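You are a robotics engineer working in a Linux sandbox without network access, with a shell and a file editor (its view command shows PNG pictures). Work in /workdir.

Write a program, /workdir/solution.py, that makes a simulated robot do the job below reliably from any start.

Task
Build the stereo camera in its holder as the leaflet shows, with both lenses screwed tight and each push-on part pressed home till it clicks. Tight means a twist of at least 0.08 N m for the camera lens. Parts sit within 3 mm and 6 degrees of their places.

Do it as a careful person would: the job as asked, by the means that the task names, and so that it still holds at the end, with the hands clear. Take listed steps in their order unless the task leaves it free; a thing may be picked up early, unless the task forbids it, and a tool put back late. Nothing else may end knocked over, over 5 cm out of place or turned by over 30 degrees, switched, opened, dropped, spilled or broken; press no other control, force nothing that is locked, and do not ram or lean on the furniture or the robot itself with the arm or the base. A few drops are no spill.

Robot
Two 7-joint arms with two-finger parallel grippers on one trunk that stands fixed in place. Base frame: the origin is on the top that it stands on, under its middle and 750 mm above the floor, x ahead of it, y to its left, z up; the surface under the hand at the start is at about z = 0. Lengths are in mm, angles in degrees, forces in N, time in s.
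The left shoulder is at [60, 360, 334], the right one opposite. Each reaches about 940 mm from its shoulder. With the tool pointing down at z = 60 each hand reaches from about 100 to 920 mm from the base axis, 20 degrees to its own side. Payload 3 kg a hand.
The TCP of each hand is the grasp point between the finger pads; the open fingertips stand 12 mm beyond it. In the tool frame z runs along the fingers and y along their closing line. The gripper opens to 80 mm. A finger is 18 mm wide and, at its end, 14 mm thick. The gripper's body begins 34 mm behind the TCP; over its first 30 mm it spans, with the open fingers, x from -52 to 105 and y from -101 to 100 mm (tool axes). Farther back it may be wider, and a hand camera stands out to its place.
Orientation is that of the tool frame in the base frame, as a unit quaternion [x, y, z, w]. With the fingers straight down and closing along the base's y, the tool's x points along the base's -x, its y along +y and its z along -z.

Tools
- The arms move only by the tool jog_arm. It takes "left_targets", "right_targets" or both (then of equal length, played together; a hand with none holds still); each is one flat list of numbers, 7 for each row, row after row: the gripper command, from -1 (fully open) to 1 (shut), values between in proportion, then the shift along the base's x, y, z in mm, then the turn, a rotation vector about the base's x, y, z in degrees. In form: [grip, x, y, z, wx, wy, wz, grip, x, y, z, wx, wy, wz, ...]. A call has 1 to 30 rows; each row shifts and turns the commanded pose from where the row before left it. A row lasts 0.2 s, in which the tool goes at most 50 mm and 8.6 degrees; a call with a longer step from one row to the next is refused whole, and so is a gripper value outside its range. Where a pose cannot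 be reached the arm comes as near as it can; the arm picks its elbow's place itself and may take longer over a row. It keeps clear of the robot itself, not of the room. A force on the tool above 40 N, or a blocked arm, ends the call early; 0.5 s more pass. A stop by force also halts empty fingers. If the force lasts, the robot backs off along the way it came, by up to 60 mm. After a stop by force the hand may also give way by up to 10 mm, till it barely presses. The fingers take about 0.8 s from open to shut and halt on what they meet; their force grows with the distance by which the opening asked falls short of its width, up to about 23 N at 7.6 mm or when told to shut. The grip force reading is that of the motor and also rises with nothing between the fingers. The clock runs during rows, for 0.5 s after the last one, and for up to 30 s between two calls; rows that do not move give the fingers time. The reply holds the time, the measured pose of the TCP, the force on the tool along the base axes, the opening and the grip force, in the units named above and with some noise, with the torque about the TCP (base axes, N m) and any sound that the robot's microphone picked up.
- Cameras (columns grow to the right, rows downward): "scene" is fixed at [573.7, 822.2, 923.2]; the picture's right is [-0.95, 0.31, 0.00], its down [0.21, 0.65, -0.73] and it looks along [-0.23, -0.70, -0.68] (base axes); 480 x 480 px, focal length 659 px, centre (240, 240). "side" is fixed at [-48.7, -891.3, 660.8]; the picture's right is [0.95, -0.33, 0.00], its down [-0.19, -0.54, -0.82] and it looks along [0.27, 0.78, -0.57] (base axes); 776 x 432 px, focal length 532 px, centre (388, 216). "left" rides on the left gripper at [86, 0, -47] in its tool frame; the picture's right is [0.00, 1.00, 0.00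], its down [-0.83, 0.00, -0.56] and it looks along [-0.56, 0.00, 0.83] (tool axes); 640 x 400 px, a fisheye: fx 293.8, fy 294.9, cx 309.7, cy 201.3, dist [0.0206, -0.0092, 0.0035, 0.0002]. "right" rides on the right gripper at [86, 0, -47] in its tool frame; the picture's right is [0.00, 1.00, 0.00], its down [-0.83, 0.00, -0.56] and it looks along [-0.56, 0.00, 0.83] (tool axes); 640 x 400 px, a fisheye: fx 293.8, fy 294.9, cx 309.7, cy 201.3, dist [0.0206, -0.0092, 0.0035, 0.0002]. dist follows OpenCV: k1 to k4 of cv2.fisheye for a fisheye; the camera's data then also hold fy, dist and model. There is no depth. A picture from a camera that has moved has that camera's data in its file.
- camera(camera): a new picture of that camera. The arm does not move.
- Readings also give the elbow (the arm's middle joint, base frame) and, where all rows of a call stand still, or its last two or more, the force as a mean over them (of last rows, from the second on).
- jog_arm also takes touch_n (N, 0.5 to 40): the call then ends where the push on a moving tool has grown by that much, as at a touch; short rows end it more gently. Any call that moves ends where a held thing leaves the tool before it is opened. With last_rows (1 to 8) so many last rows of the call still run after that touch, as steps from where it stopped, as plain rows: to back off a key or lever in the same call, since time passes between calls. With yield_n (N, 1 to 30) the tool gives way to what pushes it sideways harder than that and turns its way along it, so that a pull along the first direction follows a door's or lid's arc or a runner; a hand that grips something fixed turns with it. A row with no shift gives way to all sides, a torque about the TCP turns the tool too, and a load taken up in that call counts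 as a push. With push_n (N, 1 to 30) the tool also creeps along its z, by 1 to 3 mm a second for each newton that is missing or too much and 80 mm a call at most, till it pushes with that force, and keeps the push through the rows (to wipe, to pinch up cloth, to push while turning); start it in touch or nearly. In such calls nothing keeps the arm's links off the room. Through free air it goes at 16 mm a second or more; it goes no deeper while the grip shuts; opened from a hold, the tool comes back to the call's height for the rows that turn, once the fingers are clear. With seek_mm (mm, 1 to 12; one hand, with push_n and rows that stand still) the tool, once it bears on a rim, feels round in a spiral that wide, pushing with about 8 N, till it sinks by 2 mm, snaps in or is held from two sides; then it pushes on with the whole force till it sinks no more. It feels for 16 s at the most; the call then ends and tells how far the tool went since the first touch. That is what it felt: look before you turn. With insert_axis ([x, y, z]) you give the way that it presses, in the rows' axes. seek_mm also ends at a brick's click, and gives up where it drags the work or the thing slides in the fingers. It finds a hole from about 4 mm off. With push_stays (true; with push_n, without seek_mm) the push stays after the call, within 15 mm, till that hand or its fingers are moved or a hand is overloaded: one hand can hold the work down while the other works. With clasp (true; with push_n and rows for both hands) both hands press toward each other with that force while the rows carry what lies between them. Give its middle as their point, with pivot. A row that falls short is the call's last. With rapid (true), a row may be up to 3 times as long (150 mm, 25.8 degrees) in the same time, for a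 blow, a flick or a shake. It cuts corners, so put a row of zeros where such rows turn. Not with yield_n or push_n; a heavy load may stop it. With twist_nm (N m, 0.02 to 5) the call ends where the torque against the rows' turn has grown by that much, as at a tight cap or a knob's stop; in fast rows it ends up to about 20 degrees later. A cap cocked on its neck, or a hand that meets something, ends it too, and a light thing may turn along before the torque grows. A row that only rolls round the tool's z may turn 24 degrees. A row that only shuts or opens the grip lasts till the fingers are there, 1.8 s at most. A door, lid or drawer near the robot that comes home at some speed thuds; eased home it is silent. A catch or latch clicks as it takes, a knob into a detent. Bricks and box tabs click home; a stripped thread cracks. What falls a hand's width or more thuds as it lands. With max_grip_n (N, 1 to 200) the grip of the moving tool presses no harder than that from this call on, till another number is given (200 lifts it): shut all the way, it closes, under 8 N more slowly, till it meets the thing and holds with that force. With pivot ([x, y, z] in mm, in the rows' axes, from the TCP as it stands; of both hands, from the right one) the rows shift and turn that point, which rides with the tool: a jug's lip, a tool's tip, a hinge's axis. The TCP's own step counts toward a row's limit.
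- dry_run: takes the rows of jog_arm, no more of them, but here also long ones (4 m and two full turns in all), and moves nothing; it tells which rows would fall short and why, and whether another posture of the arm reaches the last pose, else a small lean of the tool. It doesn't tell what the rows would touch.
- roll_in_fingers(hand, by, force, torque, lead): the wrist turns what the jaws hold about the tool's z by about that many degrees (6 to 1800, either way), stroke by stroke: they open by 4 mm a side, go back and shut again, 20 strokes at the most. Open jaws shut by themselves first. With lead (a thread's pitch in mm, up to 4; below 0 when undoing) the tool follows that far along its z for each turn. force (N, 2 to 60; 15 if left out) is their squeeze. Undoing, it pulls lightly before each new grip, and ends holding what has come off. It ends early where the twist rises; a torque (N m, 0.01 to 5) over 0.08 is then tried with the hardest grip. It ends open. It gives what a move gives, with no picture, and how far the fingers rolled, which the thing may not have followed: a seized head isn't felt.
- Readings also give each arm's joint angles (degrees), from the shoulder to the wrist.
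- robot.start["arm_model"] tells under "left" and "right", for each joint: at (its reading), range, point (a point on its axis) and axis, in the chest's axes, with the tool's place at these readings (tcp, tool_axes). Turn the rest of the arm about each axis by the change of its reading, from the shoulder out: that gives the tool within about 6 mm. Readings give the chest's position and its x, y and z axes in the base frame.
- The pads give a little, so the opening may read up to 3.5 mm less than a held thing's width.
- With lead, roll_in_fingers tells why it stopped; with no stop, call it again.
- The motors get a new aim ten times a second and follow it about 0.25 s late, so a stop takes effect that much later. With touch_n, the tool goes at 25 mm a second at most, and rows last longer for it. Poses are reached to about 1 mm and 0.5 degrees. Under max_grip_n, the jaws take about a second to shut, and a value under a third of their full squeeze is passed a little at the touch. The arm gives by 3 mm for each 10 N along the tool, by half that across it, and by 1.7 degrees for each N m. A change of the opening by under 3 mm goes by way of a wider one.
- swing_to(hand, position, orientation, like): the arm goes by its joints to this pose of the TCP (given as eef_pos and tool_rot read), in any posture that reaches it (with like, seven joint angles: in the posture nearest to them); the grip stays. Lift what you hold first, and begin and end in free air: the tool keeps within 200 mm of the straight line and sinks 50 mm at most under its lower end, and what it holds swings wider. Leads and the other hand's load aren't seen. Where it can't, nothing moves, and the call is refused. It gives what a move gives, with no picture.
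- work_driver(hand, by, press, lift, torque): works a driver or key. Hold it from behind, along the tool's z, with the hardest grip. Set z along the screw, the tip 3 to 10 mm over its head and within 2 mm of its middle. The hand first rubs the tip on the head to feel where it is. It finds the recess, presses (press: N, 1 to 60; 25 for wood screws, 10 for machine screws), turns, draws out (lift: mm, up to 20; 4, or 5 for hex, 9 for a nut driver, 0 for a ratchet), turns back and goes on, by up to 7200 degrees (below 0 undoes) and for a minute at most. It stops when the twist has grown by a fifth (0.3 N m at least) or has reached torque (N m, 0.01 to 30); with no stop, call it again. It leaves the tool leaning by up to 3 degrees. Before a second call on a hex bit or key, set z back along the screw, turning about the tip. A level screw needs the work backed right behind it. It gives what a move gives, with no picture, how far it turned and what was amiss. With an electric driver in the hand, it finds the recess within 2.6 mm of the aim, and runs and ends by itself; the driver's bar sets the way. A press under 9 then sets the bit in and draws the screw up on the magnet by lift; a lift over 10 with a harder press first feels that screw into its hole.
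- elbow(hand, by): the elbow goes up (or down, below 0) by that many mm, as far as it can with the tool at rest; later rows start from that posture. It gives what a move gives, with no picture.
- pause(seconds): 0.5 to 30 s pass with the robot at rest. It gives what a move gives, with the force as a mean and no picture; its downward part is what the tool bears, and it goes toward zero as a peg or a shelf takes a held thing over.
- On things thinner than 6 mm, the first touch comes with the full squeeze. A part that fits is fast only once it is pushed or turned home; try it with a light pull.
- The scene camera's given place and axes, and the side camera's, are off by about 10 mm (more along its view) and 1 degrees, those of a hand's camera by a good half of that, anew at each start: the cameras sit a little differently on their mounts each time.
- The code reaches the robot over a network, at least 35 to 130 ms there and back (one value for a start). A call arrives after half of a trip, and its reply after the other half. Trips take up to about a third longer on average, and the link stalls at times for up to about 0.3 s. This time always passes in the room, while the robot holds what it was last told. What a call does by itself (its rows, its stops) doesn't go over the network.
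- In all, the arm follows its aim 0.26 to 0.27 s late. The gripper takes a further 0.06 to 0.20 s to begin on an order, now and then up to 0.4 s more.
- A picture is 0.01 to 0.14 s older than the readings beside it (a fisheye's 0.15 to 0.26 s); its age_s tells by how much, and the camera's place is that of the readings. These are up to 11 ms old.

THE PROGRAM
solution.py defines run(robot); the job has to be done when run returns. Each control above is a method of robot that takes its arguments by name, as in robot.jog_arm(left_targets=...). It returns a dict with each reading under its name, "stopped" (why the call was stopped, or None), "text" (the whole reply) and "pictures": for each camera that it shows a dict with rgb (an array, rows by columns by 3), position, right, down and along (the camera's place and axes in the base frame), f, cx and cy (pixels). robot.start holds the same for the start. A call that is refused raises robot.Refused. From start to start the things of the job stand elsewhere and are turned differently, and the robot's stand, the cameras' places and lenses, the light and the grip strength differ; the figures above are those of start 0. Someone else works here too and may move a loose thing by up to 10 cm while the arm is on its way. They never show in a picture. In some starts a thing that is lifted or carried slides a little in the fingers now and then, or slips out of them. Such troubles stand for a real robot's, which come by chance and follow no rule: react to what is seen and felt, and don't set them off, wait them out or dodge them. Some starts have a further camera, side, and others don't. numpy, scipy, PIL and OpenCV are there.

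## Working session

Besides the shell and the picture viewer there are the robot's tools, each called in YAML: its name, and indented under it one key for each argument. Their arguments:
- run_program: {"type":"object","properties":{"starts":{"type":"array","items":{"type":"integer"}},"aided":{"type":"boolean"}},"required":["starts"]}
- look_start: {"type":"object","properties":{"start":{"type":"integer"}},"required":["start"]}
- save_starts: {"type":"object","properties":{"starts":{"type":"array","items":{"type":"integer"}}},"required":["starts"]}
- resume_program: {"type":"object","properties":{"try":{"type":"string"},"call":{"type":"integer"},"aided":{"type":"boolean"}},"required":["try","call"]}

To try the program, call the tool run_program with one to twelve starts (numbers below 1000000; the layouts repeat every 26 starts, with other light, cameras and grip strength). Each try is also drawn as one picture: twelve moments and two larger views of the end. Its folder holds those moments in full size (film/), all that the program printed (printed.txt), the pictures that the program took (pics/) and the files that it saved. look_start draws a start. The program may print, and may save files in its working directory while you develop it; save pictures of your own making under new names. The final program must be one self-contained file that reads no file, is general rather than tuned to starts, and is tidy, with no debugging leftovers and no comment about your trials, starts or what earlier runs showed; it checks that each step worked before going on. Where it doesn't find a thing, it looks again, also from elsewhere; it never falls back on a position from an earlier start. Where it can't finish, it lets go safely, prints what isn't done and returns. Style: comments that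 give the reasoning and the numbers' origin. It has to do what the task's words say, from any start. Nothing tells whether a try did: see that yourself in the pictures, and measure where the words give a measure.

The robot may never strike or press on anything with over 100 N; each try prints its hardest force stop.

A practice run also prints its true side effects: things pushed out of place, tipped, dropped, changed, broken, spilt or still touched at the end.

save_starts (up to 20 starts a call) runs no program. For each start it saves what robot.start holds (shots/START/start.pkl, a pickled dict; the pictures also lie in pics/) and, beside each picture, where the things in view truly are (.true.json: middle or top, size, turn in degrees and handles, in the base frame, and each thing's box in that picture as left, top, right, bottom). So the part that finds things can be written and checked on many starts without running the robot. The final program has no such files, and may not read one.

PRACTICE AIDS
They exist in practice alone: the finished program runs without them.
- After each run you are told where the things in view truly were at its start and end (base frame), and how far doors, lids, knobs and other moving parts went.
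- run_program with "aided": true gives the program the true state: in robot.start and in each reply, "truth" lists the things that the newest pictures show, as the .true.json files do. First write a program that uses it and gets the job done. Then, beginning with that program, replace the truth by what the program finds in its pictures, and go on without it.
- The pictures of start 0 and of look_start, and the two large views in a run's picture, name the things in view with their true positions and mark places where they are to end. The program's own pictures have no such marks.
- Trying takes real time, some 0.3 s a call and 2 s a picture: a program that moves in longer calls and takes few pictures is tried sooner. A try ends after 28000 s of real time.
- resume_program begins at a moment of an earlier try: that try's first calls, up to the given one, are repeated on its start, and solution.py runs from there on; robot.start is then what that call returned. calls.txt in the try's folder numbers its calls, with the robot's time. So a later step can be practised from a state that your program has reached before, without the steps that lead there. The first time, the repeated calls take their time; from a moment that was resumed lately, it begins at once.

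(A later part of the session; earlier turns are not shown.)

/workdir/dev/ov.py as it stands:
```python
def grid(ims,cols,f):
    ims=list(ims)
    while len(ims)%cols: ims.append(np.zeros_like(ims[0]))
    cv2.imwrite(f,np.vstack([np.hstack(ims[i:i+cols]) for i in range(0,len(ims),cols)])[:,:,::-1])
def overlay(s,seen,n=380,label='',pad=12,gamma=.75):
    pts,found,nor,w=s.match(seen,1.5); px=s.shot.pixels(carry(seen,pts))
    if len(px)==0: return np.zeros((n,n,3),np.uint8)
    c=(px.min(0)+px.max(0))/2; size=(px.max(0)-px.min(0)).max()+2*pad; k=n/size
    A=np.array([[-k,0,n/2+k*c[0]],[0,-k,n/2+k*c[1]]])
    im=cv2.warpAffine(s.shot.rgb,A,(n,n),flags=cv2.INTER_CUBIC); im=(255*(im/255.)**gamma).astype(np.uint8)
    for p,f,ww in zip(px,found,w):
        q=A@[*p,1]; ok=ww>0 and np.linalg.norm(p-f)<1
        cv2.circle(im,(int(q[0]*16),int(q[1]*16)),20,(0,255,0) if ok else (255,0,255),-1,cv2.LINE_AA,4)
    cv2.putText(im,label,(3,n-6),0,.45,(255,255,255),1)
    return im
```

View /workdir/v/a.png

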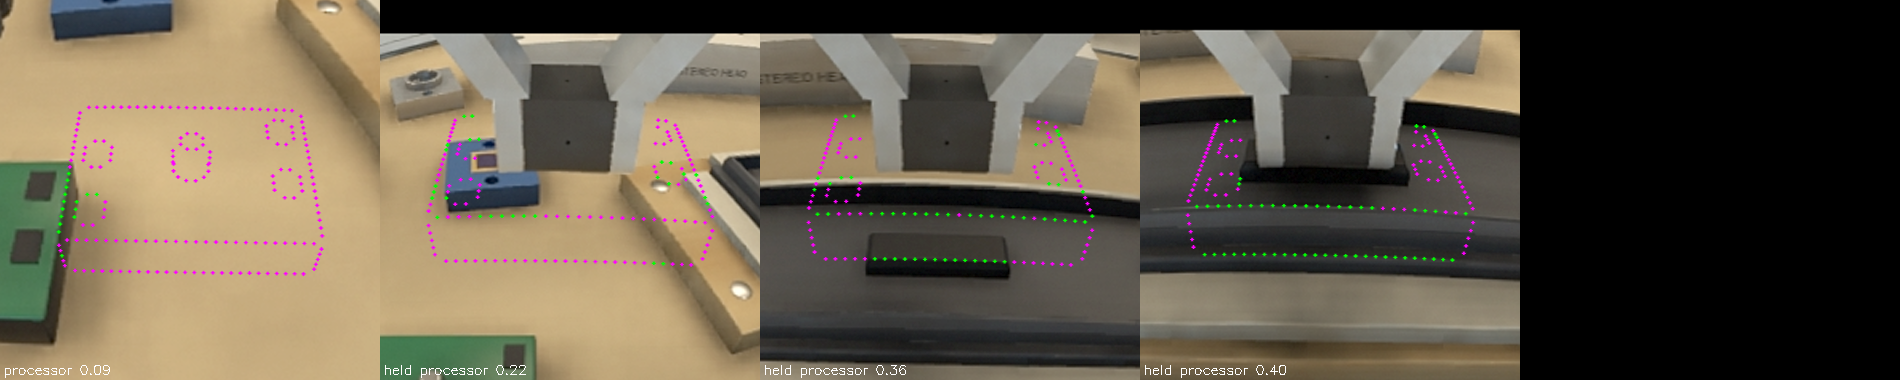

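```bash
cd /workdir; ls; ls runs dev src; cat dev/exp.py; cat dev/mk.sh; cat runs/008_start0/calls.txt; cat runs/008_start0/printed.txt | head -80
```

```text
dev
pics
runs
shots
solution.py
src
start0
v
dev:
base.py
cam0.py
crop.py
dims.py
exp.py
last.sh
lib.py
mk.sh
mont.py
mount0.pkl
ov.py
par0.pkl
par1.pkl

runs:
003_start0
004_start0
005_start0
006_start0
007_start0
008_start0

src:
10_geometry.py
20_shapes.py
25_parts.py
30_vision.py
import pickle
np.set_printoptions(suppress=True, precision=2, linewidth=200)
PAR=pickle.load(open('/workdir/dev/par1.pkl','rb'))
exec(open('/workdir/dev/ov.py').read())
IMS=[]
def short(t):
    return ' | '.join(l for l in t.split('\n') if not re.match(r'(left|right)_(eef|tool|contact|moment|grip|joint|elbow)|chest|time|(left|right) joints allow',l))
class Arm:
    def __init__(s, robot, name):
        s.r=robot; s.n=name; s.last=robot.start; s.g=1-s.last[name+'_grip_width']/40 if s.last[name+'_grip_force']<3 else 1.
        s.g=max(-1,s.g)
        s.bias=np.array([-.4,.27,-.28] if name=='left' else [1.1,1.6,.13])
        s.mount=CAMERA_IN_TOOL@pose(*[PAR[f'm{name}{i}'] for i in range(6)])
        s.off=np.zeros(3) if name=='left' else np.array([PAR['b0'],PAR['b1'],PAR['b2']])
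        s.aim=s.tool
        s.H=shifted(pose(PAR['H.x'],PAR['H.y'],0,rz=PAR['H.a']),*s.off)
    @property
    def tool(s):
        m=np.eye(4); m[:3,:3]=Rotation.from_quat(s.last[s.n+'_tool_rot']).as_matrix(); m[:3,3]=np.array(s.last[s.n+'_eef_pos'])+s.bias; return m
    @property
    def width(s): return s.last[s.n+'_grip_width']
    def say(s,tag,ref=None):
        l=s.last; t=s.tool
        e=''
        if ref is not None: e='err %s %s'%(t[:3,3]-ref[:3,3],turn_between(ref,t))
        print(tag,'t%.1f'%l['time'],t[:3,3],e,'F',l[s.n+'_contact_force'],'M',l[s.n+'_moment'],'w',s.width,l[s.n+'_grip_force'],'##',short(l['text']))
    def jog(s, rows, **kw):
        s.last=s.r.jog_arm(**{s.n+'_targets':[float(v) for r in rows for v in r]}, **kw)
        for r in rows:
            p=s.aim[:3,3]+r[1:4]; s.aim=pose(0,0,0,*r[4:7])@s.aim; s.aim[:3,3]=p
        if s.last['stopped'] or 'push_n' in kw or 'yield_n' in kw or 'short' in s.last['text']:
            s.aim=s.tool
            if 'short' in s.last['text']: print('SHORT',short(s.last['text']))
        return s.last
    def by(s,d,w=(0,0,0),step=40.,rstep=8.,tail=0,**kw):
        d=np.array(d,float); w=np.array(w,float)
        n=max(1,int(np.ceil(max(np.linalg.norm(d)/step,np.linalg.norm(w)/rstep))))
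        rows=[[s.g,*(d/n),*(w/n)]]*n+[[s.g,0,0,0,0,0,0]]*tail
        for i in range(0,len(rows),30):
            s.jog(rows[i:i+30],**kw)
            if s.last['stopped']: break
        return s.last
    def go(s,T,**kw): return s.by(T[:3,3]-s.aim[:3,3],turn_between(s.aim,T),**kw)
    def fine(s,T,tol=.5,n=6,gain=.8,verbose=False):
        for i in range(n):
            e=T[:3,3]-s.tool[:3,3]; w=turn_between(s.tool,T)
            if verbose: s.say('  fine',T)
            if np.hypot(*e[:2])<tol and abs(e[2])<1 and np.linalg.norm(w)<.6: break
            s.by(gain*e,gain*w)
    def grip(s,w,**kw):
        s.g=1-w/40.
        return s.jog([[s.g,0,0,0,0,0,0]],**kw)
    def shot(s):
        r=s.r.camera(camera=s.n); s.truth=r.get('truth'); return Shot(r['pictures'][s.n],s.width,s.mount)
    def show(s,sg,seen,label):
        IMS.append(overlay(sg,seen,380,label,pad=30)); grid(IMS,5,'ov.png')
    def locate(s,kind,guess,sh=None):
        sh=sh or s.shot(); sg=Sighting(sh,SHAPES[kind]); C=inverse(sh.camera)
        u,q,e=fit([sg],lambda u:[C@guess@pose(u[0],u[1],0,rz=u[2])],[3,3,3],(6,4,3,2,1.5))
        P=guess@pose(u[0],u[1],0,rz=u[2]); print('locate',kind,u,'%.2f'%q,e); s.show(sg,C@P,'%s %.2f'%(kind,q)); return P
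    def inhand(s,kind,G,sh=None):
        sh=sh or s.shot(); sg=Sighting(sh,SHAPES[kind]); C=inverse(sh.mount)
        u,q,e=fit([sg],lambda u:[C@pose(*u)@G],[2,1,2,1,3,1],(6,4,3,2,1.5))
        G=pose(*u)@G; print('inhand',kind,u,'%.2f'%q,e); s.show(sg,C@G,'held %s %.2f'%(kind,q)); return G
    def pick(s,kind,x,y,z,a,yaw,h,w,lift=45,open_by=16):
        P=shifted(pose(x,y,z,rz=a),*s.off)
        s.g=1-min(80,w+open_by)/40
        s.go(shifted(s.aim,z=max(0,140-s.aim[2,3])))
        s.go(tool_down(x,y,140,yaw)); s.go(tool_down(x,y,z+h+45,yaw),tail=2)
        P=s.locate(kind,P)
        if kind in('processor','sensor','mount','cover'): yaw+=wrap(yaw_of(P)-yaw,90)
        T=tool_down(P[0,3],P[1,3],z+h,yaw)
        s.go(shifted(T,z=6)); s.fine(shifted(T,z=6),.7); s.by([0,0,-6],touch_n=8); s.say('at grasp',T)
        s.grip(0); s.say('shut',T)
        G=inverse(s.tool)@P
        s.by([0,0,12],step=6); s.by([0,0,lift],tail=1); s.say('lifted')
        return G
    def over(s,kind,G,seat,yaw,clear,z=140):
        "returns tool pose at the seat"
        def target(G):
            P=s.H@pose(*seat)
            T=P@inverse(G)
            d=wrap(yaw-yaw_of(T),360)
            if kind in('processor','sensor','mount','cover'): d=180*round(d/180)
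            return P@pose(rz=d)@inverse(G)
        T=target(G)
        s.go(shifted(s.aim,z=max(0,z-s.aim[2,3]))); s.go(shifted(T,z=z-T[2,3])); s.go(shifted(T,z=clear+12),tail=2)
        G=s.inhand(kind,G); T=target(G)
        s.go(shifted(T,z=clear+5)); s.fine(shifted(T,z=clear+5),.6,verbose=True);  s.by([0,0,-3]); s.fine(shifted(T,z=clear+2),.5,verbose=True)
        return T,G
    def truth_of(s,name):
        print([(t['centre'],t['yaw'],t['tilt'],t['foot_top_z']) for t in (s.last.get('truth') or []) if name in t['name']])
#!/bin/bash
cd /workdir; cat src/10_*.py src/20_*.py src/25_*.py src/30_*.py dev/exp.py - > solution.py
1 1.7 s jog_arm
2 3.3 s jog_arm
3 4.3 s jog_arm
4 6.0 s jog_arm
5 7.8 s jog_arm
6 7.8 s camera
7 9.2 s jog_arm
8 10.0 s jog_arm
9 10.8 s jog_arm
10 11.7 s jog_arm
11 12.4 s jog_arm
12 13.3 s jog_arm
13 14.1 s jog_arm
14 15.1 s jog_arm
15 16.5 s jog_arm
16 17.5 s jog_arm
17 19.0 s jog_arm
18 19.1 s camera
19 20.2 s jog_arm
20 22.0 s jog_arm
21 23.4 s jog_arm
22 23.5 s camera
23 24.4 s jog_arm
24 25.2 s jog_arm
25 26.0 s jog_arm
26 27.0 s jog_arm
27 27.8 s jog_arm
28 28.6 s jog_arm
29 29.4 s jog_arm
30 30.2 s jog_arm
31 31.0 s jog_arm
32 31.8 s jog_arm
33 33.6 s jog_arm
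34 36.2 s jog_arm
35 38.8 s jog_arm
36 41.5 s jog_arm
37 44.1 s jog_arm
38 44.2 s camera
locate processor [-1.1   1.15 -1.14] 0.09 [0.28 0.69 1.34]
at grasp t15.1 [226.6  111.97  23.62] err [0.18 0.67 9.12] [ 0.42 -0.3  -0.01] F [-0.6, -0.1, 4.2] M [0.21, -0.01, 0.05] w 70.1 0.2 ## stops so far: 2, the hardest at 44 N | stopped in row 1 (left hand): the force on the tool changed by as much as was asked; the commanded pose now lies on the row's line, as far along as the tool got
shut t16.5 [227.   111.57  24.02] err [0.58 0.27 9.52] [-0.36 -0.06  0.11] F [0.2, 0.0, -0.1] M [-0.01, -0.02, -0.01] w 0.2 18.4 ## left_mean force: [-0.13, 0.34, 2.61] | right_mean force: [0.04, 0.06, 0.1] | stops so far: 2, the hardest at 44 N
lifted t19.0 [226.7  111.57  80.22]  F [-0.4, 0.3, -0.1] M [-0.01, 0.0, -0.04] w 0.2 18.2 ## stops so far: 2, the hardest at 44 N
inhand processor [-0.92 -0.68  0.13  0.14 -0.25  0.38] 0.22 [0.48 0.25 0.32 0.58 0.67 0.68]
inhand processor [-0.7  -0.45  0.13 -0.33  0.81  0.4 ] 0.36 [0.43 0.26 0.36 0.56 0.6  0.67]
  fine t24.4 [ 248.6  -109.43   56.22] err [ 0.19 -1.15  0.46] [-0.65  0.27 -0.38] F [0.2, 0.5, -0.5] M [-0.01, 0.01, 0.03] w 0.2 17.7 ## stops so far: 2, the hardest at 44 N
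  fine t25.2 [ 248.7  -109.53   56.32] err [ 0.29 -1.25  0.56] [-0.3   0.16  0.2 ] F [0.2, 0.0, -0.6] M [0.01, 0.02, 0.0] w 0.2 18.5 ## stops so far: 2, the hardest at 44 N
  fine t26.0 [ 248.3  -107.53   55.42] err [-0.11  0.75 -0.34] [ 0.04 -0.41  0.2 ] F [-0.7, -0.3, 0.2] M [0.0, 0.0, 0.0] w 0.2 18.4 ## stops so far: 2, the hardest at 44 N
  fine t27.0 [ 248.3  -107.53   55.32] err [-0.11  0.75 -0.44] [-0.07 -0.3   0.2 ] F [0.0, 0.2, 0.4] M [0.01, 0.02, 0.03] w 0.2 18.3 ## stops so far: 2, the hardest at 44 N
  fine t27.8 [ 247.9  -108.73   55.22] err [-0.51 -0.45 -0.54] [ 0.04  0.27 -0.37] F [0.2, -0.7, -0.4] M [-0.02, -0.02, 0.01] w 0.2 17.9 ## stops so far: 2, the hardest at 44 N
  fine t28.6 [ 249.3  -108.03   56.32] err [0.89 0.25 0.56] [0.15 0.16 0.32] F [0.2, 0.0, 1.3] M [0.0, 0.01, -0.03] w 0.2 18.1 ## stops so far: 2, the hardest at 44 N
  fine t30.2 [ 248.5  -107.63   52.32] err [ 0.09  0.65 -0.44] [ 0.04  0.04 -0.03] F [-0.5, 1.0, 0.5] M [0.0, 0.01, -0.01] w 0.2 18.4 ## stops so far: 2, the hardest at 44 N
  fine t31.0 [ 248.4  -107.63   52.52] err [-0.01  0.65 -0.24] [ 0.04  0.04 -0.03] F [0.8, 0.4, -0.7] M [-0.04, 0.01, 0.0] w 0.2 18.1 ## stops so far: 2, the hardest at 44 N
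  fine t31.8 [ 248.2  -108.63   52.12] err [-0.21 -0.35 -0.64] [ 0.04  0.04 -0.03] F [0.2, -0.3, 0.0] M [-0.01, 0.01, -0.01] w 0.2 17.3 ## stops so far: 2, the hardest at 44 N
touch t33.6 [ 248.3  -109.03   40.22] err [-0.11 -0.75 -4.04] [ 0.04  0.04 -0.03] F [0.2, -0.5, -0.1] M [0.04, 0.02, -0.06] w 0.2 18.0 ## stops so far: 2, the hardest at 44 N
push8 t36.2 [ 248.   -109.43   37.12] err [-0.41 -1.15 -7.14] [ 0.04  0.04 -0.03] F [-0.2, 3.8, 8.9] M [0.12, 0.04, 0.0] w 0.2 18.1 ## left_mean force: [-0.73, 3.08, 7.28] | right_mean force: [-0.12, 0.0, -0.1] | stops so far: 2, the hardest at 44 N
push14 t38.8 [ 248.   -109.43   37.12] err [-0.41 -1.15 -7.14] [ 0.04  0.04 -0.03] F [-1.6, 5.1, 13.7] M [0.19, 0.06, 0.01] w 0.2 18.3 ## left_mean force: [-1.55, 5.22, 13.6] | right_mean force: [0.0, 0.02, 0.0] | stops so far: 2, the hardest at 44 N
push20 t41.5 [ 248.   -109.43   37.02] err [-0.41 -1.15 -7.24] [ 0.04  0.04 -0.03] F [-1.7, 7.2, 19.5] M [0.15, 0.08, 0.0] w 0.2 18.1 ## left_mean force: [-2.12, 7.19, 19.29] | right_mean force: [-0.03, -0.16, 0.07] | stops so far: 2, the hardest at 44 N
push28 t44.1 [ 248.   -109.43   37.02] err [-0.41 -1.15 -7.24] [ 0.16  0.04 -0.03] F [-2.6, 9.2, 27.8] M [0.27, 0.11, 0.01] w 0.2 18.2 ## left_mean force: [-2.99, 10.02, 27.48] | right_mean force: [0.08, -0.11, 0.16] | stops so far: 2, the hardest at 44 N
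inhand processor [ 0.34  0.3   0.21 -0.03  4.94 -0.17] 0.40 [0.51 0.3  0.44 0.53 0.41 0.67]
[([214.0, 150.0, 10.0], -109.0, 0, [0.0, 20.0])]
```

```bash
cd /workdir; cat src/10_geometry.py src/20_shapes.py src/25_parts.py src/30_vision.py; cat dev/lib.py
```

```text
import math
import re

import cv2
import numpy as np
from scipy.spatial.transform import Rotation


# ---------------------------------------------------------------------------------------------
# Poses (4 x 4 matrices; mm and degrees throughout)
# ---------------------------------------------------------------------------------------------

def pose(x=0.0, y=0.0, z=0.0, rx=0.0, ry=0.0, rz=0.0):
    """A shift, and a turn given as a rotation vector."""
    m = np.eye(4)
    m[:3, :3] = cv2.Rodrigues(np.radians(np.array([rx, ry, rz], float)))[0]
    m[:3, 3] = x, y, z
    return m


def inverse(m):
    out = np.eye(4)
    out[:3, :3] = m[:3, :3].T
    out[:3, 3] = -m[:3, :3].T @ m[:3, 3]
    return out


def carry(m, points):
    return np.asarray(points, float) @ m[:3, :3].T + m[:3, 3]


def shifted(m, x=0.0, y=0.0, z=0.0):
    """The same pose, moved along the base axes."""
    out = m.copy()
    out[:3, 3] += x, y, z
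    return out


def turn_between(a, b):
    """The rotation vector, about the base axes, that takes pose a to pose b."""
    return Rotation.from_matrix(b[:3, :3] @ a[:3, :3].T).as_rotvec(degrees=True)


def yaw_of(m):
    """The heading of a pose, read from its y axis, which a tool pointing down shares with the base."""
    return math.degrees(math.atan2(-m[0, 1], m[1, 1]))


def lean_of(m):
    return math.degrees(math.acos(min(1.0, abs(m[2, 2]))))


def wrap(angle, period=360.0):
    return (angle + period / 2) % period - period / 2


def apart(a, b):
    """The distance between two poses, seen from above."""
    return math.hypot(a[0, 3] - b[0, 3], a[1, 3] - b[1, 3])


def tool_down(x, y, z, yaw=0.0, tip=0.0):
    """Fingers down; at yaw 0 the camera trails toward the robot. A tip points it more steeply down."""
    return pose(x, y, z, rz=yaw) @ pose(ry=180.0 + tip)


# ---------------------------------------------------------------------------------------------
# Shapes: a few solids and the edges that a picture shows of them
# ---------------------------------------------------------------------------------------------

class Shape:
    """Built up by chained calls. The origin is the middle of the underside, z is up."""

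    def __init__(self, spacing=2.0):
        self.spacing = spacing          # between two sample points on an edge
        self.boxes, self.drums, self.balls, self.outlined_drums = [], [], [], []
        self.points, self.tangents = np.zeros((0, 3)), np.zeros((0, 3))

    def _add(self, points, tangents):
        self.points = np.vstack([self.points, points])
        self.tangents = np.vstack([self.tangents, tangents])
        return self

    def line(self, a, b):
        a, b = np.array(a, float), np.array(b, float)
        length = np.linalg.norm(b - a)
        count = max(1, int(length / self.spacing - 0.37))
        along = (np.arange(count) + 1.0) / (count + 1.0)
        return self._add(a + along[:, None] * (b - a), np.tile((b - a) / length, (count, 1)))

    def frame(self, length, width, z, x=0.0, y=0.0):
        corners = [(x + i * length / 2, y + j * width / 2, z) for i, j in ((1, 1), (-1, 1), (-1, -1), (1, -1))]
        for k in range(4):
            self.line(corners[k - 1], corners[k])
        return self

    def ring(self, diameter, z, x=0.0, y=0.0):
        count = max(8, 4 * int(diameter * math.pi / self.spacing / 4 + 0.5))
        angle = (np.arange(count) + 0.5) * 2 * math.pi / count
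        c, s, zero = np.cos(angle), np.sin(angle), np.zeros(count)
        return self._add(np.c_[x + c * diameter / 2, y + s * diameter / 2, zero + z], np.c_[-s, c, zero])

    def box(self, length, width, low, high, x=0.0, y=0.0, edges="top sides foot"):
        self.boxes.append([(x - length / 2, y - width / 2, low), (x + length / 2, y + width / 2, high)])
        if "top" in edges:
            self.frame(length, width, high, x, y)
        if "foot" in edges:
            self.frame(length, width, low, x, y)
        if "sides" in edges:
            for cx in (x - length / 2, x + length / 2):
                for cy in (y - width / 2, y + width / 2):
                    self.line((cx, cy, low), (cx, cy, high))
        return self

    def drum(self, diameter, low, high, x=0.0, y=0.0, edges="top sides foot"):
        self.drums.append((x, y, diameter / 2, low, high))
        if "top" in edges:
            self.ring(diameter, high, x, y)
        if "foot" in edges:
            self.ring(diameter, low, x, y)
        if "sides" in edges:
            self.outlined_drums.append(self.drums[-1])
        return self

    def ball(self, diameter, z):
        self.balls.append((z, diameter / 2))
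        return self

    def edges(self, eye):
        """Sample points and their tangents, with the outlines that round solids have from the eye."""
        points, tangents = [self.points], [self.tangents]
        for x, y, radius, low, high in self.outlined_drums:
            distance = math.hypot(eye[0] - x, eye[1] - y)
            if distance > 1.5 * radius:
                count = max(1, int((high - low) / self.spacing - 0.37))
                z = low + (high - low) * (np.arange(count) + 1.0) / (count + 1.0)
                for side in (1, -1):
                    angle = math.atan2(eye[1] - y, eye[0] - x) + side * math.acos(radius / distance)
                    points.append(np.c_[0 * z + x + radius * math.cos(angle), 0 * z + y + radius * math.sin(angle), z])
                    tangents.append(np.tile([0.0, 0.0, 1.0], (count, 1)))
        for z, radius in self.balls:
            sight = eye - (0.0, 0.0, z)
            distance = np.linalg.norm(sight)
            u, v = np.linalg.svd(sight[None])[2][1:]
            angle = np.linspace(0, 2 * math.pi, 32, endpoint=False)[:, None]
            sine = radius / distance
            points.append((0.0, 0.0, z) + sight * sine ** 2
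                          + radius * math.sqrt(1 - sine ** 2) * (u * np.cos(angle) + v * np.sin(angle)))
            tangents.append(v * np.cos(angle) - u * np.sin(angle))
        return np.vstack(points), np.vstack(tangents)

    def hides(self, points, eye, grow=-0.25):
        """Which points have a solid between them and the eye. Solids are shrunk a little by default,
        so that none hides its own edges."""
        way = eye - points
        way[np.abs(way) < 1e-9] = 1e-9
        hidden = np.zeros(len(points), bool)
        for low, high in self.boxes:
            a, b = (np.subtract(low, grow) - points) / way, (np.add(high, grow) - points) / way
            hidden |= np.maximum(np.minimum(a, b).max(1), 0) < np.minimum(np.maximum(a, b).min(1), 1)
        flat = (way[:, :2] ** 2).sum(1)
        for x, y, radius, low, high in self.drums:
            a, b = (low - grow - points[:, 2]) / way[:, 2], (high + grow - points[:, 2]) / way[:, 2]
            first, last = np.maximum(np.minimum(a, b), 0), np.minimum(np.maximum(a, b), 1)
            off = points[:, :2] - (x, y)
            nearest = np.clip(-(off * way[:, :2]).sum(1) / flat, first, last)
            hidden |= (first < last) & (np.linalg.norm(off + nearest[:, None] * way[:, :2], axis=1) < radius + grow)
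        for z, radius in self.balls:
            off = points - (0.0, 0.0, z)
            nearest = np.clip(-(off * way).sum(1) / (way ** 2).sum(1), 0, 1)
            hidden |= np.linalg.norm(off + nearest[:, None] * way, axis=1) < radius + grow
        return hidden


def holder_shape():
    """The screwed-down board, its four fences and the camera's base plate; origin on the table."""
    shape = Shape(3.0).box(270, 58, 12, 19.5, edges="top").frame(258.4, 46.1, 26.8).frame(258.4, 46.1, 19.6)
    shape.box(34.4, 10.1, 20, 26.3, edges="top").frame(35.8, 11.7, 19.6)
    for i in (1, -1):
        shape.box(250.8, 11.7, 12, 16.6, y=35.5 * i, edges="top").box(11.6, 58.7, 12, 16.6, x=141.6 * i, edges="top")
        shape.box(264, 3, 20, 26.8, y=24.55 * i, edges="").box(3, 52, 20, 26.8, x=130.7 * i, edges="")
        for j in (1, -1):
            shape.drum(5, 20, 45, 75 * i, 14.5 * j, edges="sides").ring(7.2, 12.5, 157.3 * i, 29.5 * j)
    return shape


def processor_shape():
    shape = Shape().box(53.7, 39.7, 0, 11.4).drum(7.9, 11.4, 18.5, edges="sides foot").ring(5, 19.5)
    for i in (1, -1):
        shape.frame(6.1, 8.1, 11.4, 21 * i, 12 * i).frame(6.1, 8.1, 11.4, 21 * i, -4 * i)
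    return shape


def sensor_shape():
    shape = Shape().box(37.8, 39.9, 0, 10.7).frame(16.3, 16.3, 10.7).frame(11.6, 11.6, 10.7)
    return shape.ring(5.9, 10.7, y=14.5).ring(5.9, 10.7, y=-14.5)


def mount_shape():
    shape = Shape().box(38, 40, 0, 11.4).drum(21.5, 11.4, 16.6, edges="top foot").ring(17.1, 16.6)
    return shape.ring(5.9, 11.4, y=14.5).ring(5.9, 11.4, y=-14.5)


def lens_shape():
    shape = Shape(1.5).drum(16, 0, 8, edges="sides foot").drum(25.7, 8.3, 41.3)
    return shape.ring(25.7, 19.6).ring(25.7, 22)


def marker_shape():
    return Shape(1.5).drum(5.6, 0, 10, edges="sides").drum(13.7, 10, 22, edges="sides foot").ball(15.8, 28.7)


def cover_shape():
    shape = Shape(3.0).box(270, 58, 0, 35.8).ring(20.4, 35.8)
    for i in (1, -1):
        shape.drum(34, 35.8, 39.6, 75 * i, edges="top foot").ring(29.1, 39.6, 75 * i)
        shape.drum(10, 35.8, 41.7, 32 * i, edges="sides foot").ring(6.5, 43.2, 32 * i)
        shape.ring(6.4, 35.8, 121 * i, 17).ring(6.4, 35.8, 121 * i, -17)
    return shape


SHAPES = dict(processor=processor_shape(), sensor=sensor_shape(), mount=mount_shape(), lens=lens_shape(), marker=marker_shape(), cover=cover_shape(),
    projector=Shape(1.5).drum(17.6, 0, 32.8).ring(11.6, 34.1), sink=Shape().drum(31.9, 0, 13.8).ring(19, 13.8),
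    lamp=Shape(1.5).drum(21.8, 0, 17.1).ring(16, 18.1), hood=Shape().drum(41.7, 0, 29.8).ring(35.4, 29.8))
HOLDER = holder_shape()
# ---------------------------------------------------------------------------------------------
# Pictures, and fitting shapes to them
# ---------------------------------------------------------------------------------------------

# The hand camera in the tool frame, as the robot's description gives it (34.25 degrees of slant).
CAMERA_IN_TOOL = pose(86.0, 0.0, -47.0, ry=-34.25) @ pose(rz=90.0)
FISHEYE_FIELD = 60.0        # degrees off the axis; the picture's corners are black from about 62 on
EDGE_CONTRAST = 2.5         # grey levels per pixel that count as an edge, above the grain


def finger_shape(opening):
    """What the fingers hide, in the tool frame: the pads and the links that slant away above them."""
    shape = Shape()
    for side in (1, -1):
        shape.box(18, 15, -13, 12, y=side * (opening / 2 + 7.5), edges="")
        shape.box(22, 40, -45, -7, y=side * (opening / 2 + 23), edges="")
    return shape


class Shot:
    """One picture of a hand camera."""

    def __init__(self, picture, opening, mount):
        self.rgb = np.ascontiguousarray(picture["rgb"])
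        self.focal = np.array([picture["f"], picture["fy"]])
        self.centre = np.array([picture["cx"], picture["cy"]])
        self.dist = np.array(picture["dist"])
        u, _, vt = np.linalg.svd(np.array([picture["right"], picture["down"], picture["along"]]).T)
        stated = np.eye(4)
        stated[:3, :3], stated[:3, 3] = u @ vt, picture["position"]
        # The stated place follows the tool exactly; only the camera's seat on the tool is off.
        self.tool = stated @ inverse(CAMERA_IN_TOOL)
        self.mount = mount
        self.fingers = finger_shape(opening)
        # Brightness and two colour differences, scaled so that the exposure doesn't matter.
        smooth = cv2.GaussianBlur(self.rgb.astype(np.float32), (0, 0), 0.7)
        smooth *= 170.0 / max(60.0, np.percentile(smooth[::4, ::4].mean(2), 80))
        self.tones = smooth @ np.float32([[0.33, 0.7, -0.4], [0.34, -0.7, -0.4], [0.33, 0.0, 0.8]])

    @property
    def camera(self):
        return self.tool @ self.mount

    def _spread(self, angle):
        k, square = self.dist, angle * angle
        return 1 + square * (k[0] + square * (k[1] + square * (k[2] + square * k[3])))

    def pixels(self, points):
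        """Where points, given in the camera's frame, fall in the picture."""
        radius = np.hypot(points[..., 0], points[..., 1]) + 1e-9
        angle = np.arctan2(radius, points[..., 2])
        return points[..., :2] * (angle * self._spread(angle) / radius)[..., None] * self.focal + self.centre

    def project(self, points):
        return self.pixels(carry(inverse(self.camera), points))

    def rays(self, pixels):
        """The directions, in the base frame, that pixels look along."""
        flat = (np.asarray(pixels, float) - self.centre) / self.focal
        reach = np.linalg.norm(flat, axis=-1) + 1e-9
        angle = reach
        for _ in range(4):
            angle = reach / self._spread(angle)
        rays = np.concatenate([flat * (np.sin(angle) / reach)[..., None], np.cos(angle)[..., None]], -1)
        return rays @ self.camera[:3, :3].T

    def at_height(self, pixels, z):
        rays, eye = self.rays(pixels), self.camera[:3, 3]
        return eye + rays * ((z - eye[2]) / np.minimum(rays[..., 2], -1e-3))[..., None]

    def shows(self, pixels, margin=4):
        rows, columns = self.rgb.shape[:2]
        x, y = pixels[..., 0], pixels[..., 1]
        round_part = np.linalg.norm((pixels - self.centre) / self.focal, axis=-1) < math.radians(FISHEYE_FIELD)
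        return round_part & (x > margin) & (x < columns - 1 - margin) & (y > margin) & (y < rows - 1 - margin)


def sample(image, pixels):
    """The image at an array of pixel places (two leading axes), interpolated."""
    return cv2.remap(image, np.ascontiguousarray(pixels, np.float32), None, cv2.INTER_LINEAR,
                     borderMode=cv2.BORDER_REPLICATE)


class Sighting:
    """A shape as one picture should show it. Screens are (shape, pose) pairs that may stand before it."""

    def __init__(self, shot, shape, screens=()):
        self.shot, self.shape, self.screens = shot, shape, screens

    def unhidden(self, points, seen):
        """Which of the shape's points the camera sees, with the shape at pose `seen` in its frame."""
        shot = self.shot
        in_camera = carry(seen, points)
        free = shot.shows(shot.pixels(in_camera)) & ~self.shape.hides(points, inverse(seen)[:3, 3])
        free &= ~shot.fingers.hides(carry(shot.mount, in_camera), shot.mount[:3, 3], 0.5)
        for shape, place in self.screens:
            to_screen = inverse(place) @ shot.camera
            free &= ~shape.hides(carry(to_screen, in_camera), to_screen[:3, 3], 0.3)
        return free

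    def outline(self, seen):
        """The visible edge points, their pixels and their normals in the picture."""
        points, tangents = self.shape.edges(inverse(seen)[:3, 3])
        free = self.unhidden(points, seen)
        points, tangents = points[free], tangents[free]
        pixels = self.shot.pixels(carry(seen, points))
        along = self.shot.pixels(carry(seen, points + 0.1 * tangents)) - pixels
        along /= np.linalg.norm(along, axis=1, keepdims=True) + 1e-9
        return points, pixels, np.c_[-along[:, 1], along[:, 0]]

    def match(self, seen, reach):
        """For each edge point, the picture's edge within `reach` pixels across it, and a weight."""
        points, pixels, normals = self.outline(seen)
        if not len(points):
            return points, pixels, normals, np.zeros(0)
        steps = np.arange(-reach - 1.0, reach + 1.01, 0.5)
        across = pixels[:, None] + steps[None, :, None] * normals[:, None]
        along = np.c_[normals[:, 1], -normals[:, 0]][:, None]
        profile = sum(sample(self.shot.tones, across + k * along) for k in (-1.0, 0.0, 1.0)) / 3
        slope = np.linalg.norm(profile[:, 2:] - profile[:, :-2], axis=2)
        before, here, after, steps = slope[:, :-2], slope[:, 1:-1], slope[:, 2:], steps[2:-2]
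        peak = (here >= before) & (here > after) & (here > EDGE_CONTRAST)
        # Near edges are preferred to strong ones, or a bold neighbour would draw the fit away.
        best = np.argmax(peak * np.sqrt(here) * np.exp(-(steps / reach) ** 2), axis=1)
        pick = np.arange(len(points)), best
        bend = np.minimum(before[pick] - 2 * here[pick] + after[pick], -1e-6)
        offset = steps[best] + 0.25 * np.clip((before[pick] - after[pick]) / bend, -1, 1)
        return points, pixels + offset[:, None] * normals, normals, peak[pick] * np.minimum(here[pick] / 10.0, 1.0)

    def search(self, seen, trials, blur):
        """How well the outline lies on the picture's edges after each trial move (in the shape's frame)."""
        points, pixels, normals = self.outline(seen)
        if len(points) < 8:
            return np.zeros(len(trials))
        stride = 1 + len(points) // 160
        points, normals = points[::stride], normals[::stride].astype(np.float32)
        moves = seen @ trials
        pixels = self.shot.pixels(points @ moves[:, :3, :3].transpose(0, 2, 1) + moves[:, None, :3, 3])
        tones = cv2.GaussianBlur(self.shot.tones, (0, 0), blur)
        step = np.linalg.norm(sample(tones, pixels + blur * normals) - sample(tones, pixels - blur * normals), axis=2)
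        return (step / (step + 20.0) * self.shot.shows(pixels)).mean(1)


def fit(sightings, seen_at, spread, reaches=(4.0, 3.0, 2.0, 1.5)):
    """Finds the unknowns that lay all outlines on the pictures' edges.

    seen_at(unknowns) gives each sighting's pose in its camera's frame. The unknowns start at 0 and are
    expected within `spread`. Returns them, the share of the visible edge points that found an edge,
    and their standard errors.
    """
    unknowns, prior = np.zeros(len(spread)), np.diag(1.0 / np.square(spread))
    for reach in reaches:
        matches = [s.match(seen, reach) for s, seen in zip(sightings, seen_at(unknowns))]
        strength = np.concatenate([m[3] for m in matches])
        if len(strength) < 8:
            return unknowns, 0.0, np.array(spread, float)

        def misses(values):
            return np.concatenate([((s.shot.pixels(carry(seen, points)) - found) * normals).sum(1) for
                                   s, seen, (points, found, normals, _) in zip(sightings, seen_at(values), matches)])

        miss = misses(unknowns)
        slopes = np.array([(misses(unknowns + step) - miss) / 0.01 for step in 0.01 * np.eye(len(spread))]).T
        change = np.zeros(len(spread))
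        for _ in range(6):
            weight = strength / (1 + ((miss + slopes @ change) / (0.3 * reach)) ** 2)
            normal = slopes.T @ (slopes * weight[:, None]) + prior
            change = -np.linalg.solve(normal, slopes.T @ (weight * miss) + prior @ unknowns)
        unknowns = unknowns + change
    share = np.mean((strength > 0) & (np.abs(miss + slopes @ change) < 1.0))
    return unknowns, float(share), np.sqrt(np.diag(np.linalg.inv(normal)))


import glob, pickle, json, sys, os
for _f in sorted(glob.glob('/workdir/src/[0-8]*.py')):
    exec(compile(open(_f).read(), _f, 'exec'))
np.set_printoptions(suppress=True, precision=2, linewidth=200)
def grid(ims,cols,f):
    ims=list(ims)
    while len(ims)%cols: ims.append(np.zeros_like(ims[0]))
    cv2.imwrite(f,np.vstack([np.hstack(ims[i:i+cols]) for i in range(0,len(ims),cols)])[:,:,::-1])
def overlay(s,seen,n=380,label='',pad=12,gamma=.75):
    pts,found,nor,w=s.match(seen,1.5); px=s.shot.pixels(carry(seen,pts))
    if len(px)==0: return np.zeros((n,n,3),np.uint8)
    c=(px.min(0)+px.max(0))/2; size=(px.max(0)-px.min(0)).max()+2*pad; k=n/size
    A=np.array([[-k,0,n/2+k*c[0]],[0,-k,n/2+k*c[1]]])
    im=cv2.warpAffine(s.shot.rgb,A,(n,n),flags=cv2.INTER_CUBIC); im=(255*(im/255.)**gamma).astype(np.uint8)
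    for p,f,ww in zip(px,found,w):
        q=A@[*p,1]; ok=ww>0 and np.linalg.norm(p-f)<1
        cv2.circle(im,(int(q[0]*16),int(q[1]*16)),20,(0,255,0) if ok else (255,0,255),-1,cv2.LINE_AA,4)
    cv2.putText(im,label,(3,n-6),0,.45,(255,255,255),1)
    return im
```

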